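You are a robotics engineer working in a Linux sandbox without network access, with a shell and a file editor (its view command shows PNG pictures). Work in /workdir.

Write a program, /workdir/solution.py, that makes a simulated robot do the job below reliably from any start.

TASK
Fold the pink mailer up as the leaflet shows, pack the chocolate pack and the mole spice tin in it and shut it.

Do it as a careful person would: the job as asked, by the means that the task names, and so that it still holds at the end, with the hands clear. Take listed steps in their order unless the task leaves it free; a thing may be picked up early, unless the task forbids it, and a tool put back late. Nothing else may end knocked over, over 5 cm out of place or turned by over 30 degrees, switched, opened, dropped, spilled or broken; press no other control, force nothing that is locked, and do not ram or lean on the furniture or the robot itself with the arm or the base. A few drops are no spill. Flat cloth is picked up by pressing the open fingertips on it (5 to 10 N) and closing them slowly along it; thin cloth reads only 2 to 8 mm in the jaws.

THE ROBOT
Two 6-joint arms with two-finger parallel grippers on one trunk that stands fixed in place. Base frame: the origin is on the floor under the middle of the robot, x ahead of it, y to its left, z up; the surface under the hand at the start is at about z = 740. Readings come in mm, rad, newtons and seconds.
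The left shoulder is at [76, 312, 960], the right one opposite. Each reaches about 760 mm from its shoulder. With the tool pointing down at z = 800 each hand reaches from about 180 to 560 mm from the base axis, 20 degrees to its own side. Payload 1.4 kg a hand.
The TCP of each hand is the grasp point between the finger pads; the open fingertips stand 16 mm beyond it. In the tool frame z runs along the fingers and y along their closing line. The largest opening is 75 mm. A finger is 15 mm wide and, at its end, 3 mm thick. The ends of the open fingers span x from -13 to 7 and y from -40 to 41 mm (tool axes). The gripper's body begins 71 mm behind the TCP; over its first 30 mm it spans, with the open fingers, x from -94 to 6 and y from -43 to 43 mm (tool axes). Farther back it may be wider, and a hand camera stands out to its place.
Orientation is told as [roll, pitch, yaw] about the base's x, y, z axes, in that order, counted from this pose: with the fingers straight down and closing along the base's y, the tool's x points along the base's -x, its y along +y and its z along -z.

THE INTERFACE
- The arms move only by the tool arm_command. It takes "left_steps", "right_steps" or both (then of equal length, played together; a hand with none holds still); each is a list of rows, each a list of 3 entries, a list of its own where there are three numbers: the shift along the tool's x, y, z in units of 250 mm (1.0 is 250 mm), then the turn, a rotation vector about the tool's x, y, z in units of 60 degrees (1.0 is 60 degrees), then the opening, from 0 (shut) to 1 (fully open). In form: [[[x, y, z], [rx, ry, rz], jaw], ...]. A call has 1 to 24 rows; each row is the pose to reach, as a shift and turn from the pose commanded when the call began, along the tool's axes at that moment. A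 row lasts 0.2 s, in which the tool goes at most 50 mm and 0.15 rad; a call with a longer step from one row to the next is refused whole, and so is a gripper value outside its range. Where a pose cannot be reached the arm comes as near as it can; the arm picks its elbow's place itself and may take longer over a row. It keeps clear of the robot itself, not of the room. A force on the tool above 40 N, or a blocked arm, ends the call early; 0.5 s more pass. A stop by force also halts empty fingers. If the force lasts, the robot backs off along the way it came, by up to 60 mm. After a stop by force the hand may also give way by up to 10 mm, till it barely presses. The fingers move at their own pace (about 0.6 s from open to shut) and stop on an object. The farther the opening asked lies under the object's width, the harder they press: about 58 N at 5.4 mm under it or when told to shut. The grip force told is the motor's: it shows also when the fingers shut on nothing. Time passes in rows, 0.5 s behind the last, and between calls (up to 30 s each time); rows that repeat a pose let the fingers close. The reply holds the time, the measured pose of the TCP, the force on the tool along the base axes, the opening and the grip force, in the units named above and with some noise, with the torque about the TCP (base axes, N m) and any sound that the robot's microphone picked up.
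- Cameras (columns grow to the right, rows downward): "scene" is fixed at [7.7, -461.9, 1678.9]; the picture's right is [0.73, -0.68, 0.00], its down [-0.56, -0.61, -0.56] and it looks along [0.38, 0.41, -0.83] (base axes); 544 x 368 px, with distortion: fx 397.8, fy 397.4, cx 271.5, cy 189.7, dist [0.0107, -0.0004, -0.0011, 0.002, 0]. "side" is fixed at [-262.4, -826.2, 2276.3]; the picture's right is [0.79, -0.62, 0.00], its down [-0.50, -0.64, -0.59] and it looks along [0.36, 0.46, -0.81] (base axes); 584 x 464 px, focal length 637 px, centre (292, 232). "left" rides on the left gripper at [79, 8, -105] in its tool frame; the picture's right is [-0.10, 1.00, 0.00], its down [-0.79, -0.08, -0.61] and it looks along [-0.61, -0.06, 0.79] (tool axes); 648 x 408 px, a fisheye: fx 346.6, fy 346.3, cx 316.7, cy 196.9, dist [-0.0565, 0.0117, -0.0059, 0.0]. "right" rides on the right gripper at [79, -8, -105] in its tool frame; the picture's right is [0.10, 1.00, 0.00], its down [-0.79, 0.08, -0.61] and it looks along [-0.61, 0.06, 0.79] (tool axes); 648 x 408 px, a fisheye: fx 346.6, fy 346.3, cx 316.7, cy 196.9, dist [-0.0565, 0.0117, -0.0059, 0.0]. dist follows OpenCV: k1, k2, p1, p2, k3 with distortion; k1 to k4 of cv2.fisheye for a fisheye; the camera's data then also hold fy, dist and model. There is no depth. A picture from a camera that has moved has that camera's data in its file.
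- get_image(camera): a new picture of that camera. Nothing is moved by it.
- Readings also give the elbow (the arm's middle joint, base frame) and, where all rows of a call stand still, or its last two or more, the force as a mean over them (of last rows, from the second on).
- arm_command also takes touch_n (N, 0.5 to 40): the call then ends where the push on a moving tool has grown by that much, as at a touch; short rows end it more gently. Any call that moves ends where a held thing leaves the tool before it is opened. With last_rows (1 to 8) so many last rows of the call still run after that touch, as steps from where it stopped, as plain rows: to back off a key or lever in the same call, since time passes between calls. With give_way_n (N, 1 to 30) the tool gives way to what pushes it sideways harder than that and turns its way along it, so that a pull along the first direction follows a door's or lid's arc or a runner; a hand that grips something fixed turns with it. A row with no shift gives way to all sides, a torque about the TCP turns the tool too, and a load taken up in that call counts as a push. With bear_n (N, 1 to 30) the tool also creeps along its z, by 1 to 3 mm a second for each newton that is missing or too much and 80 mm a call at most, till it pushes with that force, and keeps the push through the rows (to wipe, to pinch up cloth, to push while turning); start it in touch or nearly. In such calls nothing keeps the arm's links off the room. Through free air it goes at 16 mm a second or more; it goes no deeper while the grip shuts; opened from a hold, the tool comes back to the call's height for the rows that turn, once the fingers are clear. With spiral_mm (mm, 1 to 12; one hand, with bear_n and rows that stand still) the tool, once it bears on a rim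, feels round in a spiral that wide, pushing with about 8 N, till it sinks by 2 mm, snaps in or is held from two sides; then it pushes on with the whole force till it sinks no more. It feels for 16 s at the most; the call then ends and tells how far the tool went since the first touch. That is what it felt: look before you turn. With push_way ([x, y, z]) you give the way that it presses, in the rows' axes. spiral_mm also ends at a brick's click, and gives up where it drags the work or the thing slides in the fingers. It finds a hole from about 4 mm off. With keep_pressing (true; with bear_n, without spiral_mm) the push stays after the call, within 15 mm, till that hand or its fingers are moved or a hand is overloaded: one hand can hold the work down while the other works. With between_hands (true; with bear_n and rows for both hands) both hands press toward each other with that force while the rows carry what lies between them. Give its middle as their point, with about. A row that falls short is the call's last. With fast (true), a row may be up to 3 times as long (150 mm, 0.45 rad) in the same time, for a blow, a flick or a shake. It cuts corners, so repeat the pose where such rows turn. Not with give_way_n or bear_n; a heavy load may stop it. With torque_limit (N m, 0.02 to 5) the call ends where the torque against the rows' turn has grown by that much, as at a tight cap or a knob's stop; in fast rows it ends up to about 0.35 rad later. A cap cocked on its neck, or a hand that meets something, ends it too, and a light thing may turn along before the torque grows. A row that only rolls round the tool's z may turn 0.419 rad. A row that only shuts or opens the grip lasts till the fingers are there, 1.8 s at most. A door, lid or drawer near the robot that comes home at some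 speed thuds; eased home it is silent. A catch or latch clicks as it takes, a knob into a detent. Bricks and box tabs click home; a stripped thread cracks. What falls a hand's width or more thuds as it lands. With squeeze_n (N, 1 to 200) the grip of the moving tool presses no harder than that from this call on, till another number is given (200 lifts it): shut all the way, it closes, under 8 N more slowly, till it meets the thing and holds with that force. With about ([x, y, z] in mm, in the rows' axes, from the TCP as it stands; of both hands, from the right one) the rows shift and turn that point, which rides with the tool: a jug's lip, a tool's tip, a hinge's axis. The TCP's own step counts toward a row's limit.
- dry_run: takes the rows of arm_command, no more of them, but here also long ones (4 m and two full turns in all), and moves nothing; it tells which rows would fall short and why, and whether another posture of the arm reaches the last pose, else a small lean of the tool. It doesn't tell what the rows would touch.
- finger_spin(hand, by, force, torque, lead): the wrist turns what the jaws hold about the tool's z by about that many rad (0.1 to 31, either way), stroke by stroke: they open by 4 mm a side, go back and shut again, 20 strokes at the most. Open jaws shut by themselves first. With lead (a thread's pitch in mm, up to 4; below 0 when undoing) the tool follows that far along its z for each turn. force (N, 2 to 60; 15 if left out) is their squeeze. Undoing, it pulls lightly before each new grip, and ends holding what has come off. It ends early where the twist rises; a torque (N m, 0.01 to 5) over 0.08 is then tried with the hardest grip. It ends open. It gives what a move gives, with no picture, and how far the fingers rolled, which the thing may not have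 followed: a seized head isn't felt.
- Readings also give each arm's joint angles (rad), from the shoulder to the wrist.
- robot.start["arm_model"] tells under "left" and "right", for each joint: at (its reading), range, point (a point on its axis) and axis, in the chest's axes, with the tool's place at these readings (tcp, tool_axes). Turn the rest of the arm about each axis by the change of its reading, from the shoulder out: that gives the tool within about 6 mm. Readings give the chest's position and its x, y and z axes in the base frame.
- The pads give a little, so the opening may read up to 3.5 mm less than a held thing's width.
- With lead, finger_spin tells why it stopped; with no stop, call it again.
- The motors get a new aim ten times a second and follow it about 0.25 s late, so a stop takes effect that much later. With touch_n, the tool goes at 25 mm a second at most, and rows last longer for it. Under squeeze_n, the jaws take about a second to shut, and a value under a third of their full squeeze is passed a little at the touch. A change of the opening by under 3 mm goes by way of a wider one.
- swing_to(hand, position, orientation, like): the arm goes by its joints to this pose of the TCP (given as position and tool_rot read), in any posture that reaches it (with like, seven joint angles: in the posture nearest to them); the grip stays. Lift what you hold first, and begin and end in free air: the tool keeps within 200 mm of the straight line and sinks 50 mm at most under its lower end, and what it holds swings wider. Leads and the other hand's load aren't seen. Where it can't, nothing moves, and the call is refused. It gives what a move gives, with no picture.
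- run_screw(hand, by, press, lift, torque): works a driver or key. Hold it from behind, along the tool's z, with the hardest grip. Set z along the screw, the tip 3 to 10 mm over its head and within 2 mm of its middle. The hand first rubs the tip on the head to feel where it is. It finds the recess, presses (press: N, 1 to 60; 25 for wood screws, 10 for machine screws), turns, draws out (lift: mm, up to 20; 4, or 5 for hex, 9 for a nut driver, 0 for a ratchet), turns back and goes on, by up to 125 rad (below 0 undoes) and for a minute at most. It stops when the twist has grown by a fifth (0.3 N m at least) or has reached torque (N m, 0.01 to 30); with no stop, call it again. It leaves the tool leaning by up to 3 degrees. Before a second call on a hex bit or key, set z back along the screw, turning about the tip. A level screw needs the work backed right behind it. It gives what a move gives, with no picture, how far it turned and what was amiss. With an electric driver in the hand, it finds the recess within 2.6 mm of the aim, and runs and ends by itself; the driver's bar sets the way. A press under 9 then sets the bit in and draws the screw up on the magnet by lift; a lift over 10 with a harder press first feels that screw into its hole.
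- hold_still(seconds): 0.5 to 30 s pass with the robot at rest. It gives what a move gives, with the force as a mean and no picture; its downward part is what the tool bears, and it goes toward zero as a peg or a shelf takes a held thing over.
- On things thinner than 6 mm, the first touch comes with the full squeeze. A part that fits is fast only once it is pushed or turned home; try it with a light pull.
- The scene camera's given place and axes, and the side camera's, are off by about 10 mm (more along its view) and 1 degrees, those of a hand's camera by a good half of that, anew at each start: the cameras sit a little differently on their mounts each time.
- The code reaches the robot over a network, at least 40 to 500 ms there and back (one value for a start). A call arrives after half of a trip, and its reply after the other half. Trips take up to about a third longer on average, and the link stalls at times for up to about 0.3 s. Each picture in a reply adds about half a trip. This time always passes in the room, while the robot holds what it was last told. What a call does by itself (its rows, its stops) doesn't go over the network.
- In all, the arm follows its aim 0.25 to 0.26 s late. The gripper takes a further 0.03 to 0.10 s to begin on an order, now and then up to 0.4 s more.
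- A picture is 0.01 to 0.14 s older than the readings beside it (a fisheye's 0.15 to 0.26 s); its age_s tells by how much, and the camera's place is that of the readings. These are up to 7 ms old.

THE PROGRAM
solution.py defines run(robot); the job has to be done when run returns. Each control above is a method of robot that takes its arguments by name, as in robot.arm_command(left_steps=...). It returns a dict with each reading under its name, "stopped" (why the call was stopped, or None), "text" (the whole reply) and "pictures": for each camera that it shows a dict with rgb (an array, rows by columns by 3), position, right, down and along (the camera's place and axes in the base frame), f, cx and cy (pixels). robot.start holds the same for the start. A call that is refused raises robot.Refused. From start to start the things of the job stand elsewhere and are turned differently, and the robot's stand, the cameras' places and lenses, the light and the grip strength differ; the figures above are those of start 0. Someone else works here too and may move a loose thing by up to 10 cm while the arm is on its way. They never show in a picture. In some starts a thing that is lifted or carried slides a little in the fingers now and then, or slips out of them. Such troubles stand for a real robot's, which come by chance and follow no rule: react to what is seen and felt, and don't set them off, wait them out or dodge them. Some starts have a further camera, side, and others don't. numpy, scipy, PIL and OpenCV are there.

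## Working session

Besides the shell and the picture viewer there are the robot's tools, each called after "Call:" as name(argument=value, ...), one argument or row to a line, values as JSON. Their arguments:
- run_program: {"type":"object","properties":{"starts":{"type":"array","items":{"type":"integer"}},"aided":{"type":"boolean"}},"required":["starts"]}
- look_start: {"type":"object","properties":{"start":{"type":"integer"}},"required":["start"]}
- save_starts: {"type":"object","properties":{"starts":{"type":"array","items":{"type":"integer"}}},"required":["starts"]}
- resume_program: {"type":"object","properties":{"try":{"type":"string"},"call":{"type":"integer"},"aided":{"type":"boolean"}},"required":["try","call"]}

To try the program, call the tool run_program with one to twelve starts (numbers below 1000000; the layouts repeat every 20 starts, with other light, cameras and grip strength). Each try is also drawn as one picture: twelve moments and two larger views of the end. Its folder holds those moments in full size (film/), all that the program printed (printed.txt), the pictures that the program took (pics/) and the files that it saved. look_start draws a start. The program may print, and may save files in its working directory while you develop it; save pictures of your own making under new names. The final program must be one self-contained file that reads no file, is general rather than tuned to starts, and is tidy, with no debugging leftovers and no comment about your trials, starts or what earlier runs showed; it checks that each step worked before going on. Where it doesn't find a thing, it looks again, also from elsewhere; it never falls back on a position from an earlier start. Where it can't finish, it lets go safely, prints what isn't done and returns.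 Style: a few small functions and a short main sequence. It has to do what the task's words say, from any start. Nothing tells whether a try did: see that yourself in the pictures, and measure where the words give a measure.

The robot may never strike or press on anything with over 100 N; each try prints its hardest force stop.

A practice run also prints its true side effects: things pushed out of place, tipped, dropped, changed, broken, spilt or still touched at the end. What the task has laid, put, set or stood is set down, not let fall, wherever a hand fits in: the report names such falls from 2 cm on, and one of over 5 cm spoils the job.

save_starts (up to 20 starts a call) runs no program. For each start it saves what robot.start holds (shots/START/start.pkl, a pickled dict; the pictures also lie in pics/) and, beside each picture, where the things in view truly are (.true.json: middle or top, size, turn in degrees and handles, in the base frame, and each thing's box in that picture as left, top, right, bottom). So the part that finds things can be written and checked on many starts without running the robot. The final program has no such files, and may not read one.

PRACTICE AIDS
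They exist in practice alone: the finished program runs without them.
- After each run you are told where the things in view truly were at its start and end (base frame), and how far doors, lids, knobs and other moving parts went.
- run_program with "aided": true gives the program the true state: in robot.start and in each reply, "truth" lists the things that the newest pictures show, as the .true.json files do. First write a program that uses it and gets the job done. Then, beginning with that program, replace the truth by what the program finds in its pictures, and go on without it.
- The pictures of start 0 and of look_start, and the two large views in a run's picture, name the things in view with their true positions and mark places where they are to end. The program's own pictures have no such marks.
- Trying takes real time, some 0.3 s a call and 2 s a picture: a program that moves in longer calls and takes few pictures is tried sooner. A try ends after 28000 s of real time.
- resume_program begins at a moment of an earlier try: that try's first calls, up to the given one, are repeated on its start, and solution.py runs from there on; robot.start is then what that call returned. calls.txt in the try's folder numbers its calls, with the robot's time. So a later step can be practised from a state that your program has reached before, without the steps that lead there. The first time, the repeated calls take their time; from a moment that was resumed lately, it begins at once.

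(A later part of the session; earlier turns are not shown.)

View /tmp/m.png

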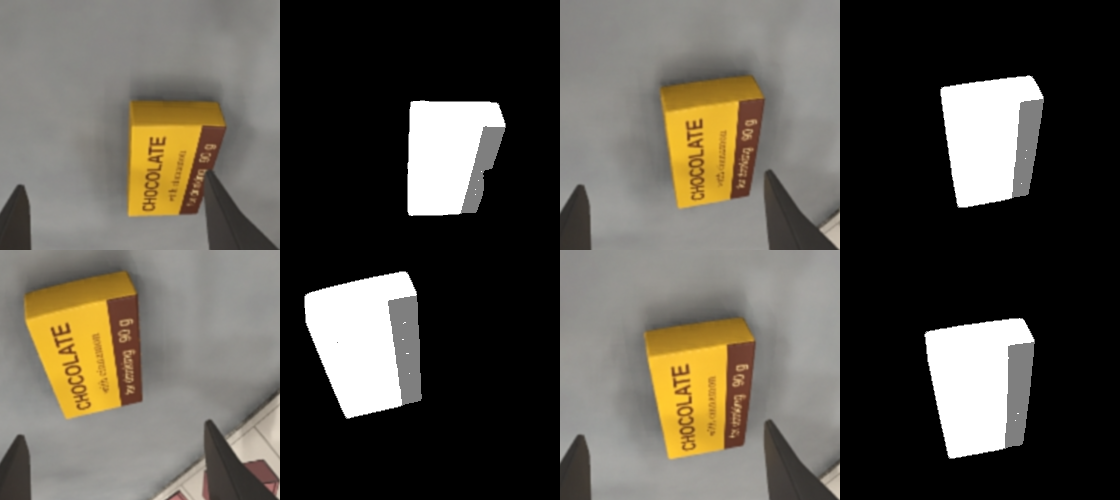

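```bash
cd /workdir && ls && wc -l src/*.py && cat src/e_folds.py
```

```text
__pycache__
build.sh
dev
last.sh
lg.sh
mont.py
pics
prog.py
runs
shots
solution.py
src
start0
sum.sh
  351 src/a_core.py
  338 src/b_vision.py
  235 src/c_cell.py
  123 src/d_moves.py
  243 src/e_folds.py
  111 src/f_things.py
  126 src/z_main.py
 1527 total


# ---------------------------------------------------------------- the tray

BACK = Crease((51.5, 68, 1.5), U, Z, 12)
SIDE = Crease((0, 88.2, 1.5), V, Z, 0)
FRONT = Crease((-51.5, 70, 1.5), -U, Z, 13)
BACK_KEYS = [(14, 90, 6, -78, 70, 0.3), (55, 90, 6, -80, 70, 0.3), (78, 90, 6, -95, 72, 0.3),
             (100, 90, 6, -99, 70, 0.3), (125, 87, 6, -100, 68, 0.3), (145, 85, 6, -100, 66, 0.3)]
FRONT_KEYS = [(25, 52, 3, -62, 64, 0.3), (75, 52, 6, -62, 62, 0.3), (100, 51, 7, -60, 58, 0.3),
              (125, 50, 5, -58, 52, 0.1), (148, 50, 4, -56, 50, 0)]


def raise_ear(hand, u, heading):
    """Bends a flat ear up a little, so that a finger can get under its wall."""
    ear = Crease((u, 80, 1.5), V, Z, 0)
    scoop(hand, tool(heading, 60), [ear.point(angle, 47) for angle in np.linspace(0, 44, 9)])
    hand.to((u, 140, 32), step=8).go()


def start_back_wall(hand, _):
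    hold(hand.other, (0, 5), tool(-90, 20, 0), 24)
    if hand.cell.box["left back ear"] < 11:
        raise_ear(hand, 82, -90)
    way = rot(-80 * Z) @ U
    slide_under(hand, vec(94, 72, 3.2), tool(-80, 68), way)
    fold(hand, Crease((51.5, 74, 1.5), U, Z, 13), [(5, 42, 2, -80, 68, 0, 75)], (5, 62, 18), dwell=1, step=4)
    hand.by(15 * Z - 75 * way, step=20).by(50 * Z).go()
    release(hand.other)


def start_front_wall(hand, _):
    hold(hand.other, (-15, -10), tool(-90, 30, 0, 6), 23)
    if hand.cell.box["left front ear"] < 11:
        raise_ear(hand, -78, -98)
    slide_under(hand, vec(-99, 70, 3.2), tool(-62, 66), -V)
    keys = [(4, 48, 2, -62, 66, 0.3, 75), (50, 50, 4, -62, 66, 0.4, 75), (92, 50, 6, -60, 62, 0.3, 45)]
    fold(hand, FRONT, keys, (4, 92, 35), dwell=2, step=5)
    hand.to((-100, 165, 55), jaw=0).loosen().to((-60, 160, 70), tool(-90, 45))
    for gap in (-34, 22, -10):  # bends the ear back, or it would jam on the side wall
        hand.to(FRONT.point(50, 36, gap) + 50 * V, step=14).wait(2)
    hand.by(40 * V + 40 * Z).go()
    release(hand.other)


def swing_back_wall(hand, keys, top, dwell):
    """The shut fingers go behind the lid from the side and swing it up with the back wall."""
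    rest = hand.cell.box["back"]
    first = np.clip(rest - 24, 14, 52)
    p, R = key_pose(BACK, keys, first)
    hand.loosen().to((40, 220, 110), tool(-75, 65), 0).to(p + 100 * V - 20 * U + 10 * Z, R).to(p + 80 * V - 14 * U)
    hand.to(p, step=20).go()
    fold(hand, BACK, keys, (first, top, 66), rest, dwell)
    hand.to((95, 170, 100), tool(-78, 68)).to((40, 225, 110)).go()


def fold_back_wall(hand, more):
    holder = hand.other
    hold(holder, (-22, -10), tool(0, 57, -90), 24, height=35)
    swing_back_wall(hand, BACK_KEYS, 150 + more, 6)
    release(holder, 40)
    holder.to((-25, 110, 80), tool(-90, 30, 0)).go()


def swing_front_wall(hand, top, dwell):
    """The shut fingers go behind the raised front wall and swing it on."""
    rest = hand.cell.box["front"]
    first = np.clip(rest - 20, 12, 58)
    p, R = key_pose(FRONT, FRONT_KEYS, first)
    hand.loosen().to((-80, 190, 90), R, 0).to(p + 85 * V + 15 * Z).to(p, step=20).go()
    fold(hand, FRONT, FRONT_KEYS, (first, top, 84), rest, dwell)
    hand.by(30 * Z).to((-50, 180, 100)).go()


def fold_front_wall(hand, more):
    hold(hand.other, (19, -10), tool(-90, 38, 0, 6), 20)
    swing_front_wall(hand, 149 + more, 6)
    release(hand.other)


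def fold_ear(hand, end, top):
    """Folds the front ear (end -1) or the back ear (end 1) in."""
    crease = Crease((end * 52.5, 85, 15), V, -end * U, 3.6)
    keys = [(-35, 46, 32, -76, 55), (0, 36, 13, -72, 55), (50, 34, 7, -72, 55), (100, 34, 4, -72, 55), (150, 34, 5, -72, 52)]
    if end > 0:
        keys = [(-35, 38, 20, -78, 55), (0, 34, 7, -88, 55), (50, 34, 6, -95, 55), (100, 34, 4, -85, 55), (150, 34, 5, -62, 55)]
    p, R = key_pose(crease, keys, -35)
    hand.loosen().to(p + (5 * end, 55, 35), R, 0).to(p).go()
    fold(hand, crease, keys, (-35, top, 75), step=9)
    hand.by(45 * V + 20 * Z).to((0, 190, 55)).go()


def fold_ears(hand, more):
    ears = {hand.name + " front ear": -1, hand.name + " back ear": 1}
    hold(hand.other, *ON_BASE, 20)
    for name, end in ears.items():
        if hand.cell.box[name] < 82:
            fold_ear(hand, end, 150 + 2 * more)
    release(hand.other, 90)


def inner_wall_point(outer, top, radius):
    """A point on the inner wall, with the outer wall at one angle and the two top creases together at another."""
    return SIDE.point(outer, 63.1) + 6.8 * SIDE.way(outer + top / 2) + radius * SIDE.way(outer + top)


def start_side(hand):
    hold(hand.other, *ON_BASE, 22)
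    angles = [0, 1.5, 3, 5, 10, 15, 21, 27, 33, 40]
    scoop(hand, tool(-90, 60), [inner_wall_point(angle, 1.1 * angle, 56) - 25 * U for angle in angles])
    hand.to((-25, 235, 50), step=20).by(15 * V + 40 * Z).go()
    release(hand.other, 90)


def roll_side(hand):
    """The upper finger rolls the inner wall over the ears while the lower one backs the outer wall."""
    def reach(*keys):
        for v, z, lean, jaw, push_v, push_z in keys:
            shy = min(lean, 40) / 5  # keeps the gripper's body off the wing
            hand.to((-16 - shy, v, z), tool(-90, lean, forward=26 + shy), jaw, (0, push_v, push_z), step=9, turn=4.6)
        hand.go(chunk=3)

    box, outer = hand.cell.box, hand.cell.box[hand.name + " outer"]
    hold(hand.other, *ON_BASE, 22)
    if box[hand.other.name + " outer"] < 80:  # the ears of a wall that leans out stand in the way
        swing_back_wall(hand, [BACK_KEYS[1], (88, 90, 6, -87, 69)], 88, 0.5)
        swing_front_wall(hand, 84, 0.5)
    if box[hand.name + " rim"] + box[hand.name + " inner"] < 75:
        hand.loosen().to((-15, 250, 100), tool(-90, 60, forward=18), 0).to((-15, 250, 20)).to((-15, 198, 9), step=15).go()
        hand.finger = -1
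        reach((159, 74, 56, 0, -3, 1), (113, 96, 48, 0, -4, -1), (85, 95, 46, 66, -3, -3), (60, 80, 44, 43, -2, -4))
    else:  # it has been rolled before and has sprung open
        hand.loosen().finger = 1
        hand.to((-15, 200, 70), tool(-90, 56, forward=20), 75).to((-15, 185, 5)).to((-15, 135, 5), step=12).go()
        reach(*((*SIDE.point(angle, 44, 3)[1:], 56, 75, -6 * sin(angle), 6 * cos(angle)) for angle in (15, 40, 65, 90)))
        hand.finger = -1
    hand.other.share = 0
    reach((54, 70, 40, 48, 0, -5), (54, 60, 38, 47, 0, -7), (58, 44, 24, 36, 3, -5), (65, 27, 6, 26, 3, -3))
    lock_side(hand)
    release(hand.other, 90)


def lock_side(hand):
    """The fingers shut round both walls and slide down, ever more firmly, till the tab clicks into its slot."""
    clicks = hand.cell.clicks
    for squeeze in (22, 28, 34):
        hand.loosen().to(jaw=max(23, hand.last.jaw)).to((-15, 80, 24), tool(-90, 0, forward=26), 23, NONE, step=9)
        hand.settle(vec(-15, 80, 24), (2.5, 2, 2))
        for v, z, jaw in ((83, 26.5, 17), (85, 29, 12), (86, 31, 5), (86, 32, 5), (86, 32, 5)):
            hand.to((-15, v, z), jaw=jaw)
        hand.go(squeeze_n=squeeze)
        try:
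            hand.to((-15, 86, 28), push=-16 * Z).to((-15, 86, 14), step=3).go()
        except Setback:  # the walls have come home hard
            hand.halt()
        hand.to(hand.at(), push=NONE)
        if hand.cell.clicks > clicks:
            break
    hand.to(jaw=30).wait(1).to((-36, 86, 88)).go(squeeze_n=200)


def seat_side(hand, lock_anew):
    if lock_anew:
        hand.loosen().to((-45, 84, 110), tool(-90, 0, forward=26), 38).to((-20, 82, 40), step=15).go()
        lock_side(hand)
    hold_rim(hand)
    release(hand, 110)


# ---------------------------------------------------------------- the lid

LID = Crease((53, 0, 64.5), U, Z, 0)
LID_LENGTH = 99.6


def fold_wing(hand, more):
    """The other hand pinches the lid from above while this one folds its wing."""
    holder, upright = hand.other, rot(-7 * V)

    def on_lid(v, height):
        return vec(59, 0, 64) + upright @ vec(0, v, height)

    p = on_lid(-10, 96)
    holder.loosen().to((30, 200, 172), tool(-90, 25, 0, 7), 75).to((72, 130, 172)).to((72, -2, 172))
    holder.to(p + 20 * U, step=15).to(p, jaw=0, step=8).wait(2).go()
    crease = Crease(on_lid(76.7, 58), V, upright @ -U, 5.5)
    keys = [(-20, 42, 10, -86, 62), (50, 42, 6, -86, 62), (100, 42, 4, -76, 65), (145, 42, 4, -55, 65)]
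    start, R = key_pose(crease, keys, -20)
    hand.loosen().to((40, 200, 130), R, 0).to(start + 45 * V + 10 * Z).to(start).go()
    fold(hand, crease, keys, (-20, 148 + 2 * more, 70), step=8)
    hand.by(70 * V + 20 * Z).go()
    holder.to(jaw=50).wait(1).by((8, 8, 16)).to((60, 130, 172)).to((30, 200, 170)).go()


def fold_flap(hand, _):
    """Pinches the flap and turns it forward. It must stay springy, since it holds the lid shut."""
    def pose(lid, flap):
        return LID.point(lid, LID_LENGTH) + 25 * LID.way(lid + flap) + vec(3, 15, 0), tool(-90, 35, 0, lid + flap - 90)

    cell, holder, top = hand.cell, hand.other, 85
    hold_rim(holder)
    p, R = pose(90, 0)
    hand.loosen().to((50, 200, 190), R, 60).to(p + 60 * V + 10 * Z).to(p, step=15).to(jaw=0).wait(3).go()
    for flap in np.linspace(0, top, 18)[1:]:
        lid = 90 - min(6, flap / 7)
        hand.to(*pose(lid, flap), push=0.106 * springback(flap) * LID.way(lid - 90))
    hand.go(chunk=6)
    cell.dwell(3)
    for flap in np.linspace(top, 40, 8)[1:]:
        hand.relax().to(*pose(86, flap), push=NONE)
    hand.to(jaw=40).wait(1).by(-50 * hand.aim().R[:, 2]).by((10, 30, 30), jaw=0).go()
    release(holder, 110)


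def fork(lid, flap, gap, on_lid, on_flap):
    """The pose, opening and push with which one fingertip bears on the lid and one on the flap."""
    outside_lid, outside_flap = LID.way(lid - 90), LID.way(lid + flap - 90)
    first = LID.point(lid, LID_LENGTH - 25, 1.5)
    span = LID.point(lid, LID_LENGTH) + 40 * LID.way(lid + flap) + (1.5 + gap) * outside_flap - first
    along = vec(0, -sin(50), -cos(50))
    span[1] = -span @ along / along[1]
    R = np.c_[np.cross(along, unit(span)), -unit(span), along]
    if R[:, 0] @ (outside_lid + outside_flap) > 0:
        R = R @ rot(180 * Z)
    push = -on_lid * outside_lid - on_flap * outside_flap
    return first + span / 2 + 30 * V - 4 * R[:, 0], R, min(norm(span), 75), push


def shut_lid(hand, _):
    """Swings the lid down, tucks the flap in behind the front wall and presses the lid home."""
    cell, holder = hand.cell, hand.other
    hold_rim(holder)
    p, R, jaw, _ = fork(82, 35, 3, 0, 0)
    hand.loosen().to(p + (8, 90, 30), R, jaw).to(p + 8 * U, step=20).to(p).go()
    for keys in ([(100, 38, 3, 3, 0)], [(115, 50, 0, 2, 1), (125, 75, 0, 1, 5)], [(133, 100, 0, 3, 8), (140, 110, 0, 4, 8)],
                 [(147, 110, 0, 4, 8), (156, 106, 0, 4, 8)], [(158, 90, 0, 4, 3), (162, 70, 2, 5, 0)],
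                 [(170, 40, 6, 8, 0)], [(176, 15, 8, 10, 0), (181, 0, 8, 14, 0)]):
        for key in keys:
            hand.to(*fork(*key), step=6, turn=5.7)
        hand.go().correct()
    cell.dwell(4)
    hand.relax().to(push=NONE).by(15 * Z, step=3).by((0, 100, 80)).go()
    release(holder, 110)
```

```bash
cd /workdir && cat src/d_moves.py && cat src/f_things.py
```

```text
# ---------------------------------------------------------------- basic moves

ON_BASE = vec(7, -9, CARD + 0.5), tool(-90, 26, 96, 35)
ON_RIM = vec(-20, 84.5, 66.5), tool(-90, 28, forward=28)
Key = namedtuple("Key", "angle radius gap heading lean inward jaw", defaults=(0, 0))


def hold(hand, p, R, force, height=85):
    """Presses the shut fingertips on the base at p."""
    p = vec(*p[:2], CARD + 0.5)
    hand.loosen().to(p + height * Z, R, 0).to(p + 9 * Z).to(p, step=3).to(push=-12 * Z).go()
    hand.bear().to(push=-force * Z).go()
    hand.share = 0.8


def hold_rim(hand):
    """Presses the shut fingertips on top of a side wall, which also seats it."""
    p, R = ON_RIM
    hand.loosen().to(p + 50 * V + 40 * Z, R, 0).to(p + 14 * Z).go()
    hand.settle(p + 7 * Z, (3, 0.8, 1.5)).to(p, step=3).to(push=-12 * Z).go()
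    hand.bear().to(push=-22 * Z).go()
    hand.share = 0.6


def release(hand, z=80):
    p = hand.aim().p
    hand.loosen().to(p, push=NONE).by(8 * Z).to((*p[:2], z), step=25).go()


def drag(cell, goal):
    """Both hands press on the side walls and slide the mailer to a place on the table."""
    start, square, grips = cell.box.place, (0, 0, 0), {}
    turn = (goal[2] - start[2] + 180) % 360 - 180
    goal = vec(*goal[:2], start[2] + np.clip(turn, -45, 45))
    for hand in cell.hands:
        p, R = vec(-8, 122, CARD + 1.5), hand.placed(square, NONE, tool(-90, 30, 0))[1]
        p[0] += np.clip(250 - carried(hand.box_frame(), p)[0], 0, 50)  # keeps the hand off the trunk
        if cell.box[hand.name + " outer"] > 20:
            p, R = ON_RIM if cell.box[hand.name + " outer"] > 80 else ON_BASE
        hand.loosen().to((*p[:2], 90), R, 0).to(p + 9 * Z).to(p, step=3).to(push=-7 * Z)
        grips[hand] = p
    cell.play()
    places = np.linspace(start, goal, int(norm((goal - start) * (1, 1, 2.2)) / 8) + 3)
    for hand, p in grips.items():
        path = [hand.placed(place, p, np.eye(3))[0] for place in places]
        hand.bear()
        for a, b in zip(path, path[1:]):
            hand.to(b, push=4.5 * unit(b - a) - 7 * Z)
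    cell.play()
    for hand in cell.hands:
        lag = (hand.aim().p - hand.at()) * (1, 1, 0)
        hand.shift_aim(np.clip(1.2 * lag, -20, 20)).wait(1)
    cell.play()
    cell.box = cell.box.moved(goal)
    for hand in cell.hands:
        hand.loosen().to(hand.at() + 2 * Z, push=NONE).by(8 * Z).to((*hand.aim().p[:2], 90))
    cell.play()


def springback(angle):
    return np.interp(angle, [0, 25, 46, 82, 129], [0, 24, 29, 45, 58])


class Crease:
    """A fold line through a point. Its panel lies along flat at first and along up at 90 degrees."""

    def __init__(self, at, flat, up, stiffness):
        self.at, self.flat, self.up, self.stiffness = vec(*at), flat, up, stiffness  # N mm a degree

    def way(self, angle):
        return cos(angle) * self.flat + sin(angle) * self.up

    def point(self, angle, radius, gap=0):
        """A point at a radius from the crease and a gap behind the panel."""
        return self.at + radius * self.way(angle) - gap * self.way(angle + 90)


def key_at(keys, angle):
    columns = np.transpose([Key(*key) for key in keys])
    return Key(angle, *(np.interp(angle, columns[0], column) for column in columns[1:]))


def key_pose(crease, keys, angle):
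    key = key_at(keys, angle)
    return crease.point(angle, key.radius, key.gap), tool(key.heading, key.lean)


def fold(hand, crease, keys, angles, rest=0, dwell=4, step=6):
    """A fingertip swings a panel from the first angle to the second, holds it there while the
    crease sets, and lets it spring back up to the third. The keys say how it lies behind the panel."""
    first, top, last = angles
    for angle in np.linspace(first, top, int((top - first) / step) + 2)[1:]:
        key = key_at(keys, angle)
        force = crease.stiffness * np.clip(angle - rest, 0, springback(angle)) / key.radius
        push = (force + 1.5) * crease.way(angle + 90) - force * key.inward * crease.way(angle)
        hand.to(*key_pose(crease, keys, angle), key.jaw, push)
    hand.wait(3).go(chunk=3)
    hand.cell.dwell(dwell)
    hand.relax()
    for angle in np.linspace(top, last, int((top - last) / 12) + 2)[1:]:
        hand.to(*key_pose(crease, keys, angle), push=push * max(0, 1 - (top - angle) / 40))
    hand.go()


def scoop(hand, R, path):
    """Lifts an edge that lies flat: the lower fingertip slides into it from the side and follows its path."""
    edge, hand.finger = path[0], 1
    beside = edge + 12 * V
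    hand.to(beside + 45 * Z, R, 75).settle(beside + 8 * Z, (2, 1.5, 5), step=15).to(beside - 6 * Z, step=3).go()
    hand.level = np.clip(hand.level + hand.at()[2] - edge[2], -6, 6)
    hand.to(beside, step=2).to(edge, step=2.5).go()
    for i, p in enumerate(path[1:]):
        hand.to(p, step=2.5 if i < 2 else 6)
    hand.go()


def slide_under(hand, p, R, way):
    """The lower fingertip slides along the table, under a raised ear, to p."""
    hand.finger = 1
    hand.to(p - 75 * way + 8 * Z, R, 75, step=10).to(p - 72 * way - 3 * Z, step=3)
    hand.to(p - 68 * way).to(p - 24 * way, step=8).to(p, step=4).go()


# ---------------------------------------------------------------- the things to be packed

THINGS = CHOCOLATE, TIN
# Where each goes, and its heading and tilt, which keep the wrist off the lid. The tin lies on the chocolate.
BERTHS = {CHOCOLATE: (vec(10, 0, CARD + 5), -90, 13), TIN: (vec(4, 0, CARD + HEIGHT), 0, 0)}
SEARCH_VIEWS = [((440, 270, 190), tool(0, 0, 0)), ((330, 290, 200), tool(0, -10, 0)), ((470, 390, 180), tool(10, 10, 0)),
                ((390, 170, 250), tool(-20, 0, 0)), ((260, 220, 220), tool(-30, -15, 0))]
ORIGIN = 0, 0, 0


def seek(hand, thing):
    """Looks for a thing on the table, from one place after the other."""
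    for view in SEARCH_VIEWS:
        hand.loosen().glide(*hand.placed(ORIGIN, *view), 75).wait(2).go()
        place = find_thing(hand.cell.picture(hand), thing)
        if place is not None:
            hand.cell.things[thing] = place
            return place
    raise Setback(f"the {thing.name} is not to be seen")


def grip_for(hand, thing, place):
    """The turn and lean, and if need be the tilt across, with which the arm reaches a thing best."""
    def poses(turn, lean, tilt):
        p, R = hand.placed((*place[:2], turn), 6 * Z, rot(tilt * U) @ tool(0, lean, 0))
        return (p, R), (p + 50 * Z - 25 * R[:, 2] * (1, 1, 0), R)

    def ease(grip):
        try:
            joints = [hand.joints_for(*pose, 0, hand.arm.home) for pose in poses(*grip)]
        except Setback:
            return -np.inf
        room = (hand.arm.true_pose(joints[1]) @ hand.arm.mount)[0, 3] - 190  # between the camera and the trunk
        return min(15, room, *map(hand.arm.margin, joints)) - grip[1] / 20 - abs(grip[2]) / 2 - abs(grip[0] - outward) / 50

    outward = np.degrees(np.arctan2(*(place[:2] - hand.arm.points[0][:2])[::-1]))
    if thing is TIN:
        grips = [(outward + turn, lean, 0) for turn in (0, -35, 35, -70, 70) for lean in (36, 44)]
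    else:
        turn = outward + (place[2] - outward + 90) % 180 - 90
        grips = [(turn, lean, tilt) for lean in (20, 28, 36, 44) for tilt in (0, -8, 8, -16, 16, -24, 24)]
    grip = max(grips, key=ease)
    return *poses(*grip), grip[1]


def check_grip(hand, thing):
    if abs(hand.opening() - thing.width) > 7:
        raise Setback(f"the {thing.name} is not in the hand")


def pick(hand, thing, place):
    """Takes a thing by its sides, once a look from close by shows it under the hand. Gives the lean."""
    for _ in range(4):
        (p, R), (above, _), lean = grip_for(hand, thing, place)
        hand.loosen().glide(above, R, 75).wait(2).go()
        seen = find_thing(hand.cell.picture(hand), thing)
        seen = seek(hand, thing) if seen is None else seen
        turned = abs((seen[2] - place[2] + 90) % 180 - 90) * (thing is CHOCOLATE)
        place, moved = seen, norm(seen[:2] - place[:2])
        if moved < 15 and turned < 10:
            p = hand.placed(place, 6 * Z, R)[0]
            hand.settle(p + 24 * Z, (2.5, 2.5, 2.5), step=12).to(p, step=6).go()
            hand.to(jaw=0).wait(6).go(squeeze_n=25)
            check_grip(hand, thing)
            return lean
    raise Setback(f"the {thing.name} does not keep its place")


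def put(hand, thing, p, height):
    """Sets the held thing down at p from a height, lets go and rises again."""
    check_grip(hand, thing)
    hand.settle(vec(*p[:2], height), (2, 2, 5), step=25).to(p + 16 * Z, step=10).go()
    hand.set_down(p + 5 * Z)
    check_grip(hand, thing)
    hand.to(jaw=thing.width + 8).wait(2).go(squeeze_n=200)
    hand.to((*p[:2], max(height, 50)), step=15).go()


def in_the_way(thing, place):
    """Whether a thing lies where the blank or the hands will pass."""
    corners = cv2.boxPoints((tuple(place[:2]), (thing.length, thing.width), place[2] * (thing.length > thing.width)))
    x, y = corners.T * [[1], [np.sign(thing.spot[1])]]
    return y.min() < 350 and x.min() < 495 or y.min() < abs(thing.spot[1]) - 42 and x.min() < 610


def park(hand, thing):
    lean = pick(hand, thing, hand.cell.things[thing])
    p, R = hand.placed((*thing.spot, 0), NONE, tool(0, lean, 0))
    hand.loosen().by(20 * Z, step=10).to(p + 26 * Z, R, step=25).go()
    put(hand, thing, p, 26)
    seek(hand, thing)


def pack(hand, thing):
    """Puts a thing in the middle of the tray, clear of where the flap and the wings will come."""
    p, heading, tilt = BERTHS[thing]
    lean = pick(hand, thing, seek(hand, thing))
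    hand.loosen().by(25 * Z, step=10).to((-5, 215, 35), tool(heading, lean, 0, tilt), step=25).go()
    check_grip(hand, thing)
    hand.to((-5, 170, 95), step=20).to((*p[:2], 95), step=25).go()
    put(hand, thing, p, 95)


def lies_in_tray(cell, thing):
    """Whether the last pictures show enough of a thing's colour inside the tray."""
    grid = np.mgrid[-46:47:2, -72:73:2, 1:2].reshape(3, -1).T * vec(1, 1, BERTHS[thing][0][2] + HEIGHT)
    points = carried(on_table(cell.box.place), grid)
    return any(sample(colours_of(picture, thing)[0], picture.project(carried(inv(picture.pose), points))).mean() > 0.06
               for picture in cell.pictures)
```

```bash
cd /workdir && cat src/a_core.py && cat src/c_cell.py
```

```text
"""Folds the pink mailer, packs the chocolate pack and the spice tin in it and shuts it.

Lengths are in mm, angles in degrees, forces in N. Moves are given in the box's frame: u runs
from the front wall to the lid, v to the left, z up from the table. The hand cameras first
calibrate the arms on the flat blank; after every step they measure the box's place and folds.
"""
import re
from collections import namedtuple

import cv2
import numpy as np
from numpy.linalg import inv, norm
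from scipy.ndimage import map_coordinates
from scipy.optimize import least_squares
from scipy.spatial.transform import Rotation

U, V, Z = np.eye(3)
NONE = np.zeros(3)
TABLE = 740.0
CARD = 3.0


class Setback(Exception):
    """A move or a look went wrong; the step may be tried again."""


class Unfinished(Exception):
    """A step could not be done."""


# ---------------------------------------------------------------- geometry

def vec(*values):
    return np.array(values, float)


def cos(angle):
    return np.cos(np.radians(angle))


def sin(angle):
    return np.sin(np.radians(angle))


def unit(v):
    return v / (norm(v, axis=-1, keepdims=True) + 1e-9)


def rot(turn):
    return cv2.Rodrigues(np.radians(turn))[0]


def turn_of(R):
    return np.degrees(cv2.Rodrigues(R)[0].ravel())


def frame(p, R):
    pose = np.eye(4)
    pose[:3, :3], pose[:3, 3] = R, p
    return pose


def shifted(x):
    return frame(x[:3], rot(x[3:]))


def shift_between(a, b):
    d = inv(a) @ b
    return np.r_[d[:3, 3], turn_of(d[:3, :3])]


def hinged(point, axis, angle):
    R = rot(axis * angle)
    return frame(point - R @ point, R)


def on_table(place):
    return frame((*place[:2], TABLE), rot(place[2] * Z))


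def carried(pose, points):
    return points @ pose[:3, :3].T + pose[:3, 3]


FINGERS_DOWN = np.diag([-1.0, 1, -1])


def tool(heading, lean, roll=90, forward=0):
    """Fingers that lean from straight down toward a heading, and then toward +u by forward.
    They close sideways at roll 0 and one above the other at roll 90."""
    return rot(-forward * V) @ rot(heading * Z) @ rot(-lean * V) @ rot(roll * Z) @ FINGERS_DOWN


# ---------------------------------------------------------------- arms

JOINTS = [0, 1, 3, 4, 5, 6]
STIFFNESS = np.radians([200, 300, 400, 30, 20, 10])  # N m a degree
FLEX = vec(0, 0.05, 0, 0.75, 0.6, 0)  # degrees a N m that the readings do not show
MASSES = vec(0, 1.5, 1, 0.45, 0.4, 0.7)
ERROR_SPREAD = np.repeat([1.5, 8, 1.5, 2.5, 1], [6, 3, 3, 3, 3])  # joints, base, tool
TIP = vec(3, 0, 17)


def read_pose(reply, name):
    roll, pitch, yaw = np.degrees(reply[name + "_tool_rot"])
    R = rot(yaw * Z) @ rot(pitch * V) @ rot(roll * U) @ FINGERS_DOWN
    return frame(reply[name + "_position"], R)


def told_camera(data):
    axes = np.transpose([data["right"], data["down"], data["along"]])
    return frame(data["position"], rot(turn_of(axes)))


class Arm:
    """An arm's kinematics as it is read, and the errors that lie between that and the truth."""

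    def __init__(self, start, name):
        model, chest = start["arm_model"][name], vec(*start["chest position"])
        at, limits, points, axes = (np.array(model[key])[JOINTS] for key in ("at", "range", "point", "axis"))
        self.home, self.limits = np.degrees(at), np.degrees(limits).T
        self.points, self.axes = points + chest, unit(axes)
        R = FINGERS_DOWN @ rot(turn_of(FINGERS_DOWN @ np.transpose(model["tool_axes"])))
        self.home_pose = frame(chest + model["tcp"], R)
        self.told_mount = inv(read_pose(start, name)) @ told_camera(start["pictures"][name])
        self.mount = self.told_mount
        self.errors = np.zeros(18)

    def chain(self, q):
        """The tool's pose, and a point and the direction of every joint's axis."""
        pose, points, axes = np.eye(4), [], []
        for point, axis, angle in zip(self.points, self.axes, q - self.home):
            points.append(carried(pose, point))
            axes.append(pose[:3, :3] @ axis)
            pose = pose @ hinged(point, axis, angle)
        return pose @ self.home_pose, np.array(points), np.array(axes)

    def solve(self, pose, q):
        for _ in range(40):
            now, points, axes = self.chain(q)
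            miss = np.r_[(pose - now)[:3, 3] / 200, np.radians(turn_of(pose[:3, :3] @ now[:3, :3].T))]
            if norm(miss) < 1e-4:
                return q
            J = np.c_[np.cross(axes, now[:3, 3] - points) / 200, axes].T
            step = np.linalg.solve(J.T @ J + 1e-4 * np.eye(6), J.T @ miss)
            q = q + np.degrees(step) * min(1, 0.4 / np.abs(step).max())
        raise Setback("a pose is out of reach")

    def sag(self, q):
        pose, p, axes = self.chain(q)
        centres = np.array([p[0], (p[1] + p[2]) / 2, (p[2] + p[3]) / 2, p[4], p[5], carried(pose, vec(-44, 0, -110))])
        moments = [MASSES[j:] @ (centres[j:] - p[j]) for j in range(6)]
        return FLEX * 9.81e-3 * (np.cross(moments, -Z) * axes).sum(1)

    def error_frames(self, errors):
        pivot = frame(self.points[0], np.eye(3))
        return pivot @ shifted(errors[6:12]) @ inv(pivot), shifted(errors[12:])

    def true_pose(self, q, errors=None, sag=None):
        errors = self.errors if errors is None else errors
        base, end = self.error_frames(errors)
        return base @ self.chain(q + errors[:6] + (self.sag(q) if sag is None else sag))[0] @ end

    def joints_for(self, pose, near):
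        """The readings at which the tool truly stands at the pose."""
        base, end = self.error_frames(self.errors)
        q = self.solve(inv(base) @ pose @ inv(end), near + self.errors[:6]) - self.errors[:6]
        return q - self.sag(q - self.sag(q))

    def margin(self, q):
        return min((q - self.limits[0]).min(), (self.limits[1] - q).min())

    def lead_for(self, q, point, push):
        """How far the soft joints' aims must lead for a point of the tool to push like that."""
        pose, points, axes = self.chain(q)
        return np.cross(axes, carried(pose, point) - points) @ push / 1000 / STIFFNESS


Row = namedtuple("Row", "q jaw push point")
Aim = namedtuple("Aim", "p R jaw push")


class Hand:
    """A hand whose fingertip is steered in the box's frame. For the right hand that frame is
    mirrored, so that the same numbers serve both sides."""

    def __init__(self, cell, name):
        self.cell, self.name = cell, name
        self.arm = Arm(cell.reply, name)
        self.mirror = np.diag([1.0, 1 if name == "left" else -1, 1, 1])
        self.sent = None  # the joint aims and the opening that were last commanded
        self.level = 0.0  # how much higher than it was seen this hand feels the table
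        self.stay()

    def stay(self):
        """Drops all plans and corrections, and aims at where the hand is."""
        self.rows = []
        self.last = Row(self.joints(), np.clip(self.opening(), 0, 75), NONE, TIP)
        self.sent_trim = self.loosen().trim

    def halt(self):
        """Like stay, but keeps the grip."""
        jaw = self.last.jaw
        self.stay()
        self.last = self.last._replace(jaw=jaw)

    def loosen(self):
        self.bias = NONE
        self.finger = 0  # the fingertip that is steered: +1, -1, or 0 for their middle
        self.share = 0  # the part of the other hand's level push that this hand holds against
        return self.relax()

    @property
    def other(self):
        return self.cell.right if self is self.cell.left else self.cell.left

    def opening(self):
        return self.cell.reply[self.name + "_opening"]

    def joints(self, pose=None):
        reply = self.cell.reply
        pose = read_pose(reply, self.name) if pose is None else pose
        return self.arm.solve(pose, np.degrees(reply[self.name + "_joint angles"])[JOINTS])

    def frame_at(self, place):
        return frame(self.level * Z, np.eye(3)) @ on_table(place) @ self.mirror

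    def box_frame(self):
        return self.frame_at(self.cell.box.place)

    def placed(self, place, p, R):
        """A pose that is given from another place on the table, in the box's frame."""
        pose = inv(self.box_frame()) @ self.frame_at(place)
        return carried(pose, vec(*p)), pose[:3, :3] @ R

    def tip(self, jaw):
        return TIP + self.finger * jaw / 2 * V

    def local(self, q, jaw):
        pose = inv(self.box_frame()) @ self.arm.true_pose(q) @ self.mirror
        return carried(pose, self.tip(jaw)), pose[:3, :3]

    def joints_for(self, p, R, jaw, near):
        return self.arm.joints_for(self.box_frame() @ frame(p - R @ self.tip(jaw), R) @ self.mirror, near)

    def at(self):
        return self.local(self.joints(), self.opening())[0]

    def aim(self):
        p, R = self.local(self.last.q, self.last.jaw)
        return Aim(p - self.bias, R, self.last.jaw, self.last.push @ self.box_frame()[:3, :3])

    def to(self, p=None, R=None, jaw=None, push=None, step=35, turn=7):
        """Plans a straight move in rows of at most step mm and turn degrees. The fingertip then
        pushes with push; what is left out stays as it is."""
        a = self.aim()
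        b = Aim(*(old if new is None else np.array(new, float) for old, new in zip(a, (p, R, jaw, push))))
        swivel, effort = turn_of(a.R.T @ b.R), norm(b.push - a.push)
        count = int(max(norm(b.p - a.p) / step, norm(swivel) / turn + effort / 14, effort / 5)) + 1
        for t in np.linspace(0, 1, count + 1)[1:]:
            jaw = a.jaw + t * (b.jaw - a.jaw)
            q = self.joints_for(a.p + t * (b.p - a.p) + self.bias, a.R @ rot(t * swivel), jaw, self.last.q)
            if self.arm.margin(q) < -8:
                raise Setback("a pose is out of reach")
            push = self.box_frame()[:3, :3] @ (a.push + t * (b.push - a.push))
            self.last = Row(q, jaw, push, self.mirror[:3, :3] @ self.tip(jaw))
            self.rows.append(self.last)
        return self

    def glide(self, p, R, jaw):
        """Plans a move through free air in which the joints turn evenly."""
        start, q = self.last, self.joints_for(vec(*p), R, jaw, self.arm.home)
        for t in np.linspace(0, 1, int(np.abs(q - start.q).max() / 5) + 2)[1:]:
            self.last = Row(start.q + t * (q - start.q), start.jaw + t * (jaw - start.jaw), NONE, TIP)
            self.rows.append(self.last)
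        return self

    def by(self, shift, **options):
        return self.to(self.aim().p + shift, **options)

    def aside(self):
        return self.to(*self.placed((340, 0, 0), (-20, 290, 190), tool(-90, 10)), jaw=0)

    def wait(self, rows):
        self.rows += [self.last] * rows
        return self

    def go(self, chunk=None, **options):
        """Runs the planned moves; with chunk, so many rows at a time, correcting in between."""
        rows, self.rows = self.rows, []
        for i in range(0, len(rows), chunk or len(rows)):
            self.rows = rows[i:i + (chunk or len(rows))]
            self.last = self.rows[-1]
            self.cell.play(**options)
            if chunk:
                self.correct()
        return self

    def correct(self):
        """Leans the joints' aims against whatever keeps them from their goal."""
        most = vec(12, 12, 9, 3, 3, 1.5) / STIFFNESS
        self.trim = np.clip(self.trim + 0.7 * (self.last.q - self.joints()), -most, most)

    def relax(self):
        self.trim = np.zeros(6)
        return self

    def shift_aim(self, shift):
        """Plans to keep the goal but to aim beside it from now on."""
        p = self.aim().p
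        self.bias = self.bias + shift
        return self.to(p)

    def bear(self):
        """Plans to rise or sink by as much as the downward push is felt to be off."""
        excess = self.cell.reply[self.name + "_wrist_force"][2] + self.last.push[2] - 2
        return self.shift_aim(np.clip(excess / 4.5, -2.5, 2.5) * Z)

    def settle(self, p, within, step=3):
        """Goes to p in free air, against the joints' friction."""
        self.to(p, step=step).go()
        for _ in range(4):
            miss = p - self.at()
            miss *= np.abs(miss) > within
            if not miss.any():
                break
            self.shift_aim(np.clip(miss, -4, 4)).go()
        return self

    def set_down(self, p):
        """Sinks toward p till what the hand holds is felt to stand."""
        try:
            self.to(p, step=3).go(touch_n=12)
        except Setback:
            self.halt()

    def commands(self, rows, others):
        """The joint aims and openings that make the rows come true."""
        for i, (row, other) in enumerate(zip(rows, others)):
            push = row.push - self.share * other.push * vec(1, 1, 0)
            trim = self.sent_trim + (self.trim - self.sent_trim) * min(1, (i + 1) / min(len(rows), 3))
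            q = row.q + self.arm.lead_for(row.q, row.point, push) + trim
            yield np.r_[np.clip(q, self.arm.limits[0] + 1.5, self.arm.limits[1] - 1.5), row.jaw]
        self.sent_trim = self.trim

    def shift(self, a, b):
        return shift_between(self.arm.chain(a[:6])[0], self.arm.chain(b[:6])[0])

    def step_to(self, command):
        d = self.shift(self.sent, command)
        return [list(d[:3] / 250), list(d[3:] / 60), float(np.clip(command[6] / 75, 0, 1))]


# ---------------------------------------------------------------- the robot and what it knows

RESTS = [((-70, 140, 130), tool(-90, 25)), ((-70, 200, 210), tool(-80, 20, 60)), ((-40, 110, 250), tool(-90, 10))]


class Cell:
    """The two hands, and the mailer as it was last seen."""

    def __init__(self, robot):
        self.robot, self.reply = robot, robot.start
        self.box = flat_box((340, 0, 0))
        self.hands = self.left, self.right = Hand(self, "left"), Hand(self, "right")
        self.sightings, self.blank_places = [], []
        self.pictures = []
        self.things = {}  # where the things to be packed were last seen on the table
        self.clicks = 0
        self.locked = {"base"}  # the panels that can swing no more
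        self.lose_command()

    def call(self, control, **arguments):
        try:
            reply = getattr(self.robot, control)(**arguments)
        except self.robot.Refused as why:
            raise Setback(why) from why
        if "left_position" in reply:
            self.reply = reply
        self.clicks += "click" in reply["text"]
        return reply

    def lose_command(self):
        """After a stop the commanded poses are about the measured ones."""
        self.command_known = False
        for hand in self.hands:
            hand.sent = np.r_[hand.joints(), hand.last.jaw]

    def restate_command(self):
        for hand in self.hands:
            pose = hand.arm.chain(hand.sent[:6])[0]
            angles = Rotation.from_matrix(pose[:3, :3] @ FINGERS_DOWN).as_euler("xyz")
            self.call("swing_to", hand=hand.name, position=list(pose[:3, 3]), orientation=list(angles),
                      like=self.reply[hand.name + "_joint angles"])
        self.command_known = True

    def spaced(self, commands):
        """The commands, with rows put in wherever a step would be too long."""
        rows = [np.array([hand.sent for hand in self.hands])]
        for command in commands:
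            steps = [hand.shift(a, b) for hand, a, b in zip(self.hands, rows[-1], command)]
            count = int(max(max(norm(step[:3]) / 46, norm(step[3:]) / 8) for step in steps)) + 1
            rows += list(np.linspace(rows[-1], command, count + 1)[1:])
        return rows[1:]

    def play(self, **options):
        """Runs the planned rows of both hands together."""
        count = max(len(hand.rows) for hand in self.hands)
        rows = {hand: hand.rows + [hand.last] * (count - len(hand.rows)) for hand in self.hands}
        commands = list(zip(*(list(hand.commands(rows[hand], rows[hand.other])) for hand in self.hands)))
        for hand in self.hands:
            hand.rows = []
        for _ in range(count // 8 + 8):
            commands = self.spaced(commands)
            if not commands:
                return
            batch = commands[:24]
            steps = {hand.name + "_steps": [hand.step_to(row[i]) for row in batch] for i, hand in enumerate(self.hands)}
            reply = self.call("arm_command", **steps, **options)
            for hand, command in zip(self.hands, batch[-1]):
                hand.sent = command
            if not reply["stopped"] and "out of reach" not in reply["text"]:
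                commands = commands[24:]
                continue
            self.lose_command()
            let_slip = re.search(r"stopped in row (\d+).*left the tool", reply["text"])  # also when card gives way
            if not let_slip:
                raise Setback(reply["stopped"] or "a pose is out of reach")
            commands = commands[int(let_slip[1]) - 1:]
        raise Setback("the move was stopped again and again")

    def dwell(self, seconds):
        self.call("hold_still", seconds=seconds)

    def rest(self, viewpoint=0):
        """Both hands go to where their cameras see the box."""
        place = np.clip(self.box.place, (330, -60, -8), (450, 60, 8))
        for hand in self.hands:
            hand.loosen().to(*hand.placed(place, *RESTS[viewpoint]), jaw=0, push=NONE).wait(1)
        self.play()
        if not self.command_known:
            self.restate_command()

    def back_off(self):
        """Both hands set down what they carry, let go and draw out along their fingers."""
        for hand in self.hands:
            hand.halt()
        for hand in self.hands:
            if hand.opening() > hand.last.jaw + 35:
                hand.set_down(vec(*hand.at()[:2], 5))
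            hand.stay()
        for hand in sorted(self.hands, key=lambda hand: -hand.at()[2]):
            for slant in (1, 0.3, 0):
                try:
                    p, R, jaw, _ = hand.aim()
                    out = p - np.clip(170 - p[2], 20, 110) * R[:, 2] * (slant, slant, 1)
                    hand.to(jaw=min(75, jaw + 10 * (jaw > 1))).to(out, step=15).to((*out[:2], max(out[2], 130))).go()
                    break
                except Setback:
                    hand.stay()

    def picture(self, hand):
        return Picture(hand, self.call("get_image", camera=hand.name)["pictures"][hand.name])

    def measure(self, hopes, scatter):
        """Fits the box to new pictures. Each hope gives creases that may have moved, and where to."""
        def best_from(places):
            starts = [self.box.folded(hope).moved(place) for place in places for hope in ({}, *hopes)]
            return max((search(self.pictures, start, names) for start in starts), key=lambda found: found[0])[1]

        self.pictures = [self.picture(hand) for hand in self.hands]
        names = sorted({name for hope in hopes for name in hope} - self.locked)
        box = best_from(self.box.place + scatter)
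        if norm(box.place - self.box.place) > 30:
            box = best_from([box.place])
        spread = np.r_[4, 4, 2, [3 * (name not in self.locked) for name in PANELS]]
        box, _, quality = refine(self.pictures, box, spread, (0.2, 0.05))
        if quality > 0.5:
            self.box = box
        return quality > 0.5

    def note_things(self):
        for picture in self.pictures:
            for thing in self.things:
                place = find_thing(picture, thing) if picture.hand.name == thing.side else None
                if place is not None and norm(place[:2] - self.things[thing][:2]) > 12:
                    self.things[thing] = place

    def look(self, *hopes):
        """Measures the box from one viewpoint after the other, with ever less trust in what is known."""
        scatter = [NONE]
        for viewpoint in (0, 1, 2, 0):
            try:
                self.rest(viewpoint)
            except Setback:
                self.back_off()
                continue
            if self.measure(hopes, scatter):
                return self.note_things()
            hopes += ({name: self.box[name] for name in PANELS},) * (len(scatter) == 1)
            scatter = [NONE, 70 * U, -70 * U, 70 * V, -70 * V]
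        raise Unfinished("the mailer cannot be made out")


# ---------------------------------------------------------------- calibration on the flat blank

HIGH_VIEWS = [((-20, 150, 230), tool(-90, 0, 0), 0), ((-30, 90, 200), tool(-90, 20), 0),
              ((40, 60, 120), tool(0, 5, 0), 75), ((10, 120, 70), tool(-60, 25, 0), 40), ((-20, 110, 70), tool(0, 0, 35), 20)]
LOW_VIEWS = [(*RESTS[0], 0), ((-10, 20, 60), tool(0, 35, 0), 50), ((60, 10, 80), tool(-90, 30, 60), 0),
             ((30, 130, 60), tool(-90, 58), 75), ((0, 120, 60), tool(-66, 60), 25),
             ((-10, 0, 60), tool(-90, 25, 0), 0), ((0, 140, 70), tool(0, -12, 0), 0)]


def fit_arms(cell):
    """Fits the arms' errors and the blank's places to all sightings; gives each one's miss in mm."""
    def misses(x):
        errors, places = dict(zip(cell.hands, x[:36].reshape(2, -1))), x[36:].reshape(-1, 3)
        return np.array([shift_between(on_table(places[epoch]) @ camera @ inv(hand.arm.mount),
                                       hand.arm.true_pose(q, errors[hand], sag))
                         for hand, epoch, q, sag, camera in cell.sightings]) * vec(1, 1, 1, 2, 2, 2)

    def costs(x):
        return np.r_[misses(x).ravel(), 0.5 * x[:36] / np.tile(ERROR_SPREAD, 2)]

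    x = np.r_[cell.left.arm.errors, cell.right.arm.errors, np.ravel(cell.blank_places)]
    x = least_squares(costs, x, max_nfev=4).x
    cell.left.arm.errors, cell.right.arm.errors = x[:36].reshape(2, -1)
    cell.blank_places = list(x[36:].reshape(-1, 3))
    cell.box = flat_box(cell.blank_places[-1])
    return norm(misses(x), axis=1)


def photograph(cell, views):
    """Each hand in turn takes pictures of the blank while the other keeps out of sight."""
    place, pictures = np.clip(cell.box.place, (335, -80, -10), (360, 80, 10)), []
    for hand in cell.hands:
        hand.other.aside().go()
        for p, R, jaw in views:
            hand.to(*hand.placed(place, p, R), jaw).wait(2).go()
            pictures.append(cell.picture(hand))
    cell.right.aside().go()
    return pictures


def find_blank(cell):
    for viewpoint in (1, 2, 0):
        cell.rest(viewpoint)
        pictures = [cell.picture(hand) for hand in cell.hands]
        starts = [flat_box((340, y, yaw)) for y in (-80, 140) for yaw in range(-120, 181, 60)]
        _, box = max((search(pictures[::-1], start, [], 64, 16) for start in starts), key=lambda found: found[0])
        if any(sight(picture, box) is not None for picture in pictures):
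            cell.box = box
            return
    raise Unfinished("the flat mailer is not to be seen")


def sight(picture, box):
    """The camera's pose in the frame of the flat blank, or None."""
    picture.locate()
    _, box = search([picture], box, [])
    _, (camera,), quality = refine([picture], box, 0 * box.state, (30, 5), (20, 10, 5, 3))
    return inv(on_table(box.place)) @ camera if quality > 0.6 else None


def calibrate(cell, views):
    """Learns where the fingers truly are. It begins anew if the blank is moved meanwhile."""
    known = cell.sightings, cell.blank_places
    for _ in range(3):
        cell.sightings, cell.blank_places = list(known[0]), known[1] + [cell.box.place]
        pictures = photograph(cell, views)
        for hand in cell.hands:
            own = [picture for picture in pictures if picture.hand is hand]
            if not known[0]:
                hand.arm.mount = fit_mount(own, hand.arm.told_mount)
            for picture in own:
                camera = sight(picture, cell.box)
                if camera is not None:
                    cell.sightings.append((hand, len(known[1]), picture.q, hand.arm.sag(picture.q), camera))
                    if len(cell.sightings) < 10:
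                        fit_arms(cell)
        new = [sighting[0] for sighting in cell.sightings[len(known[0]):]]
        if min(map(new.count, cell.hands)) > len(views) / 2 and np.sort(fit_arms(cell))[-2] < 3:
            cell.pictures = pictures
            return
        find_blank(cell)
    raise Unfinished("the arms could not be calibrated on the blank")
```

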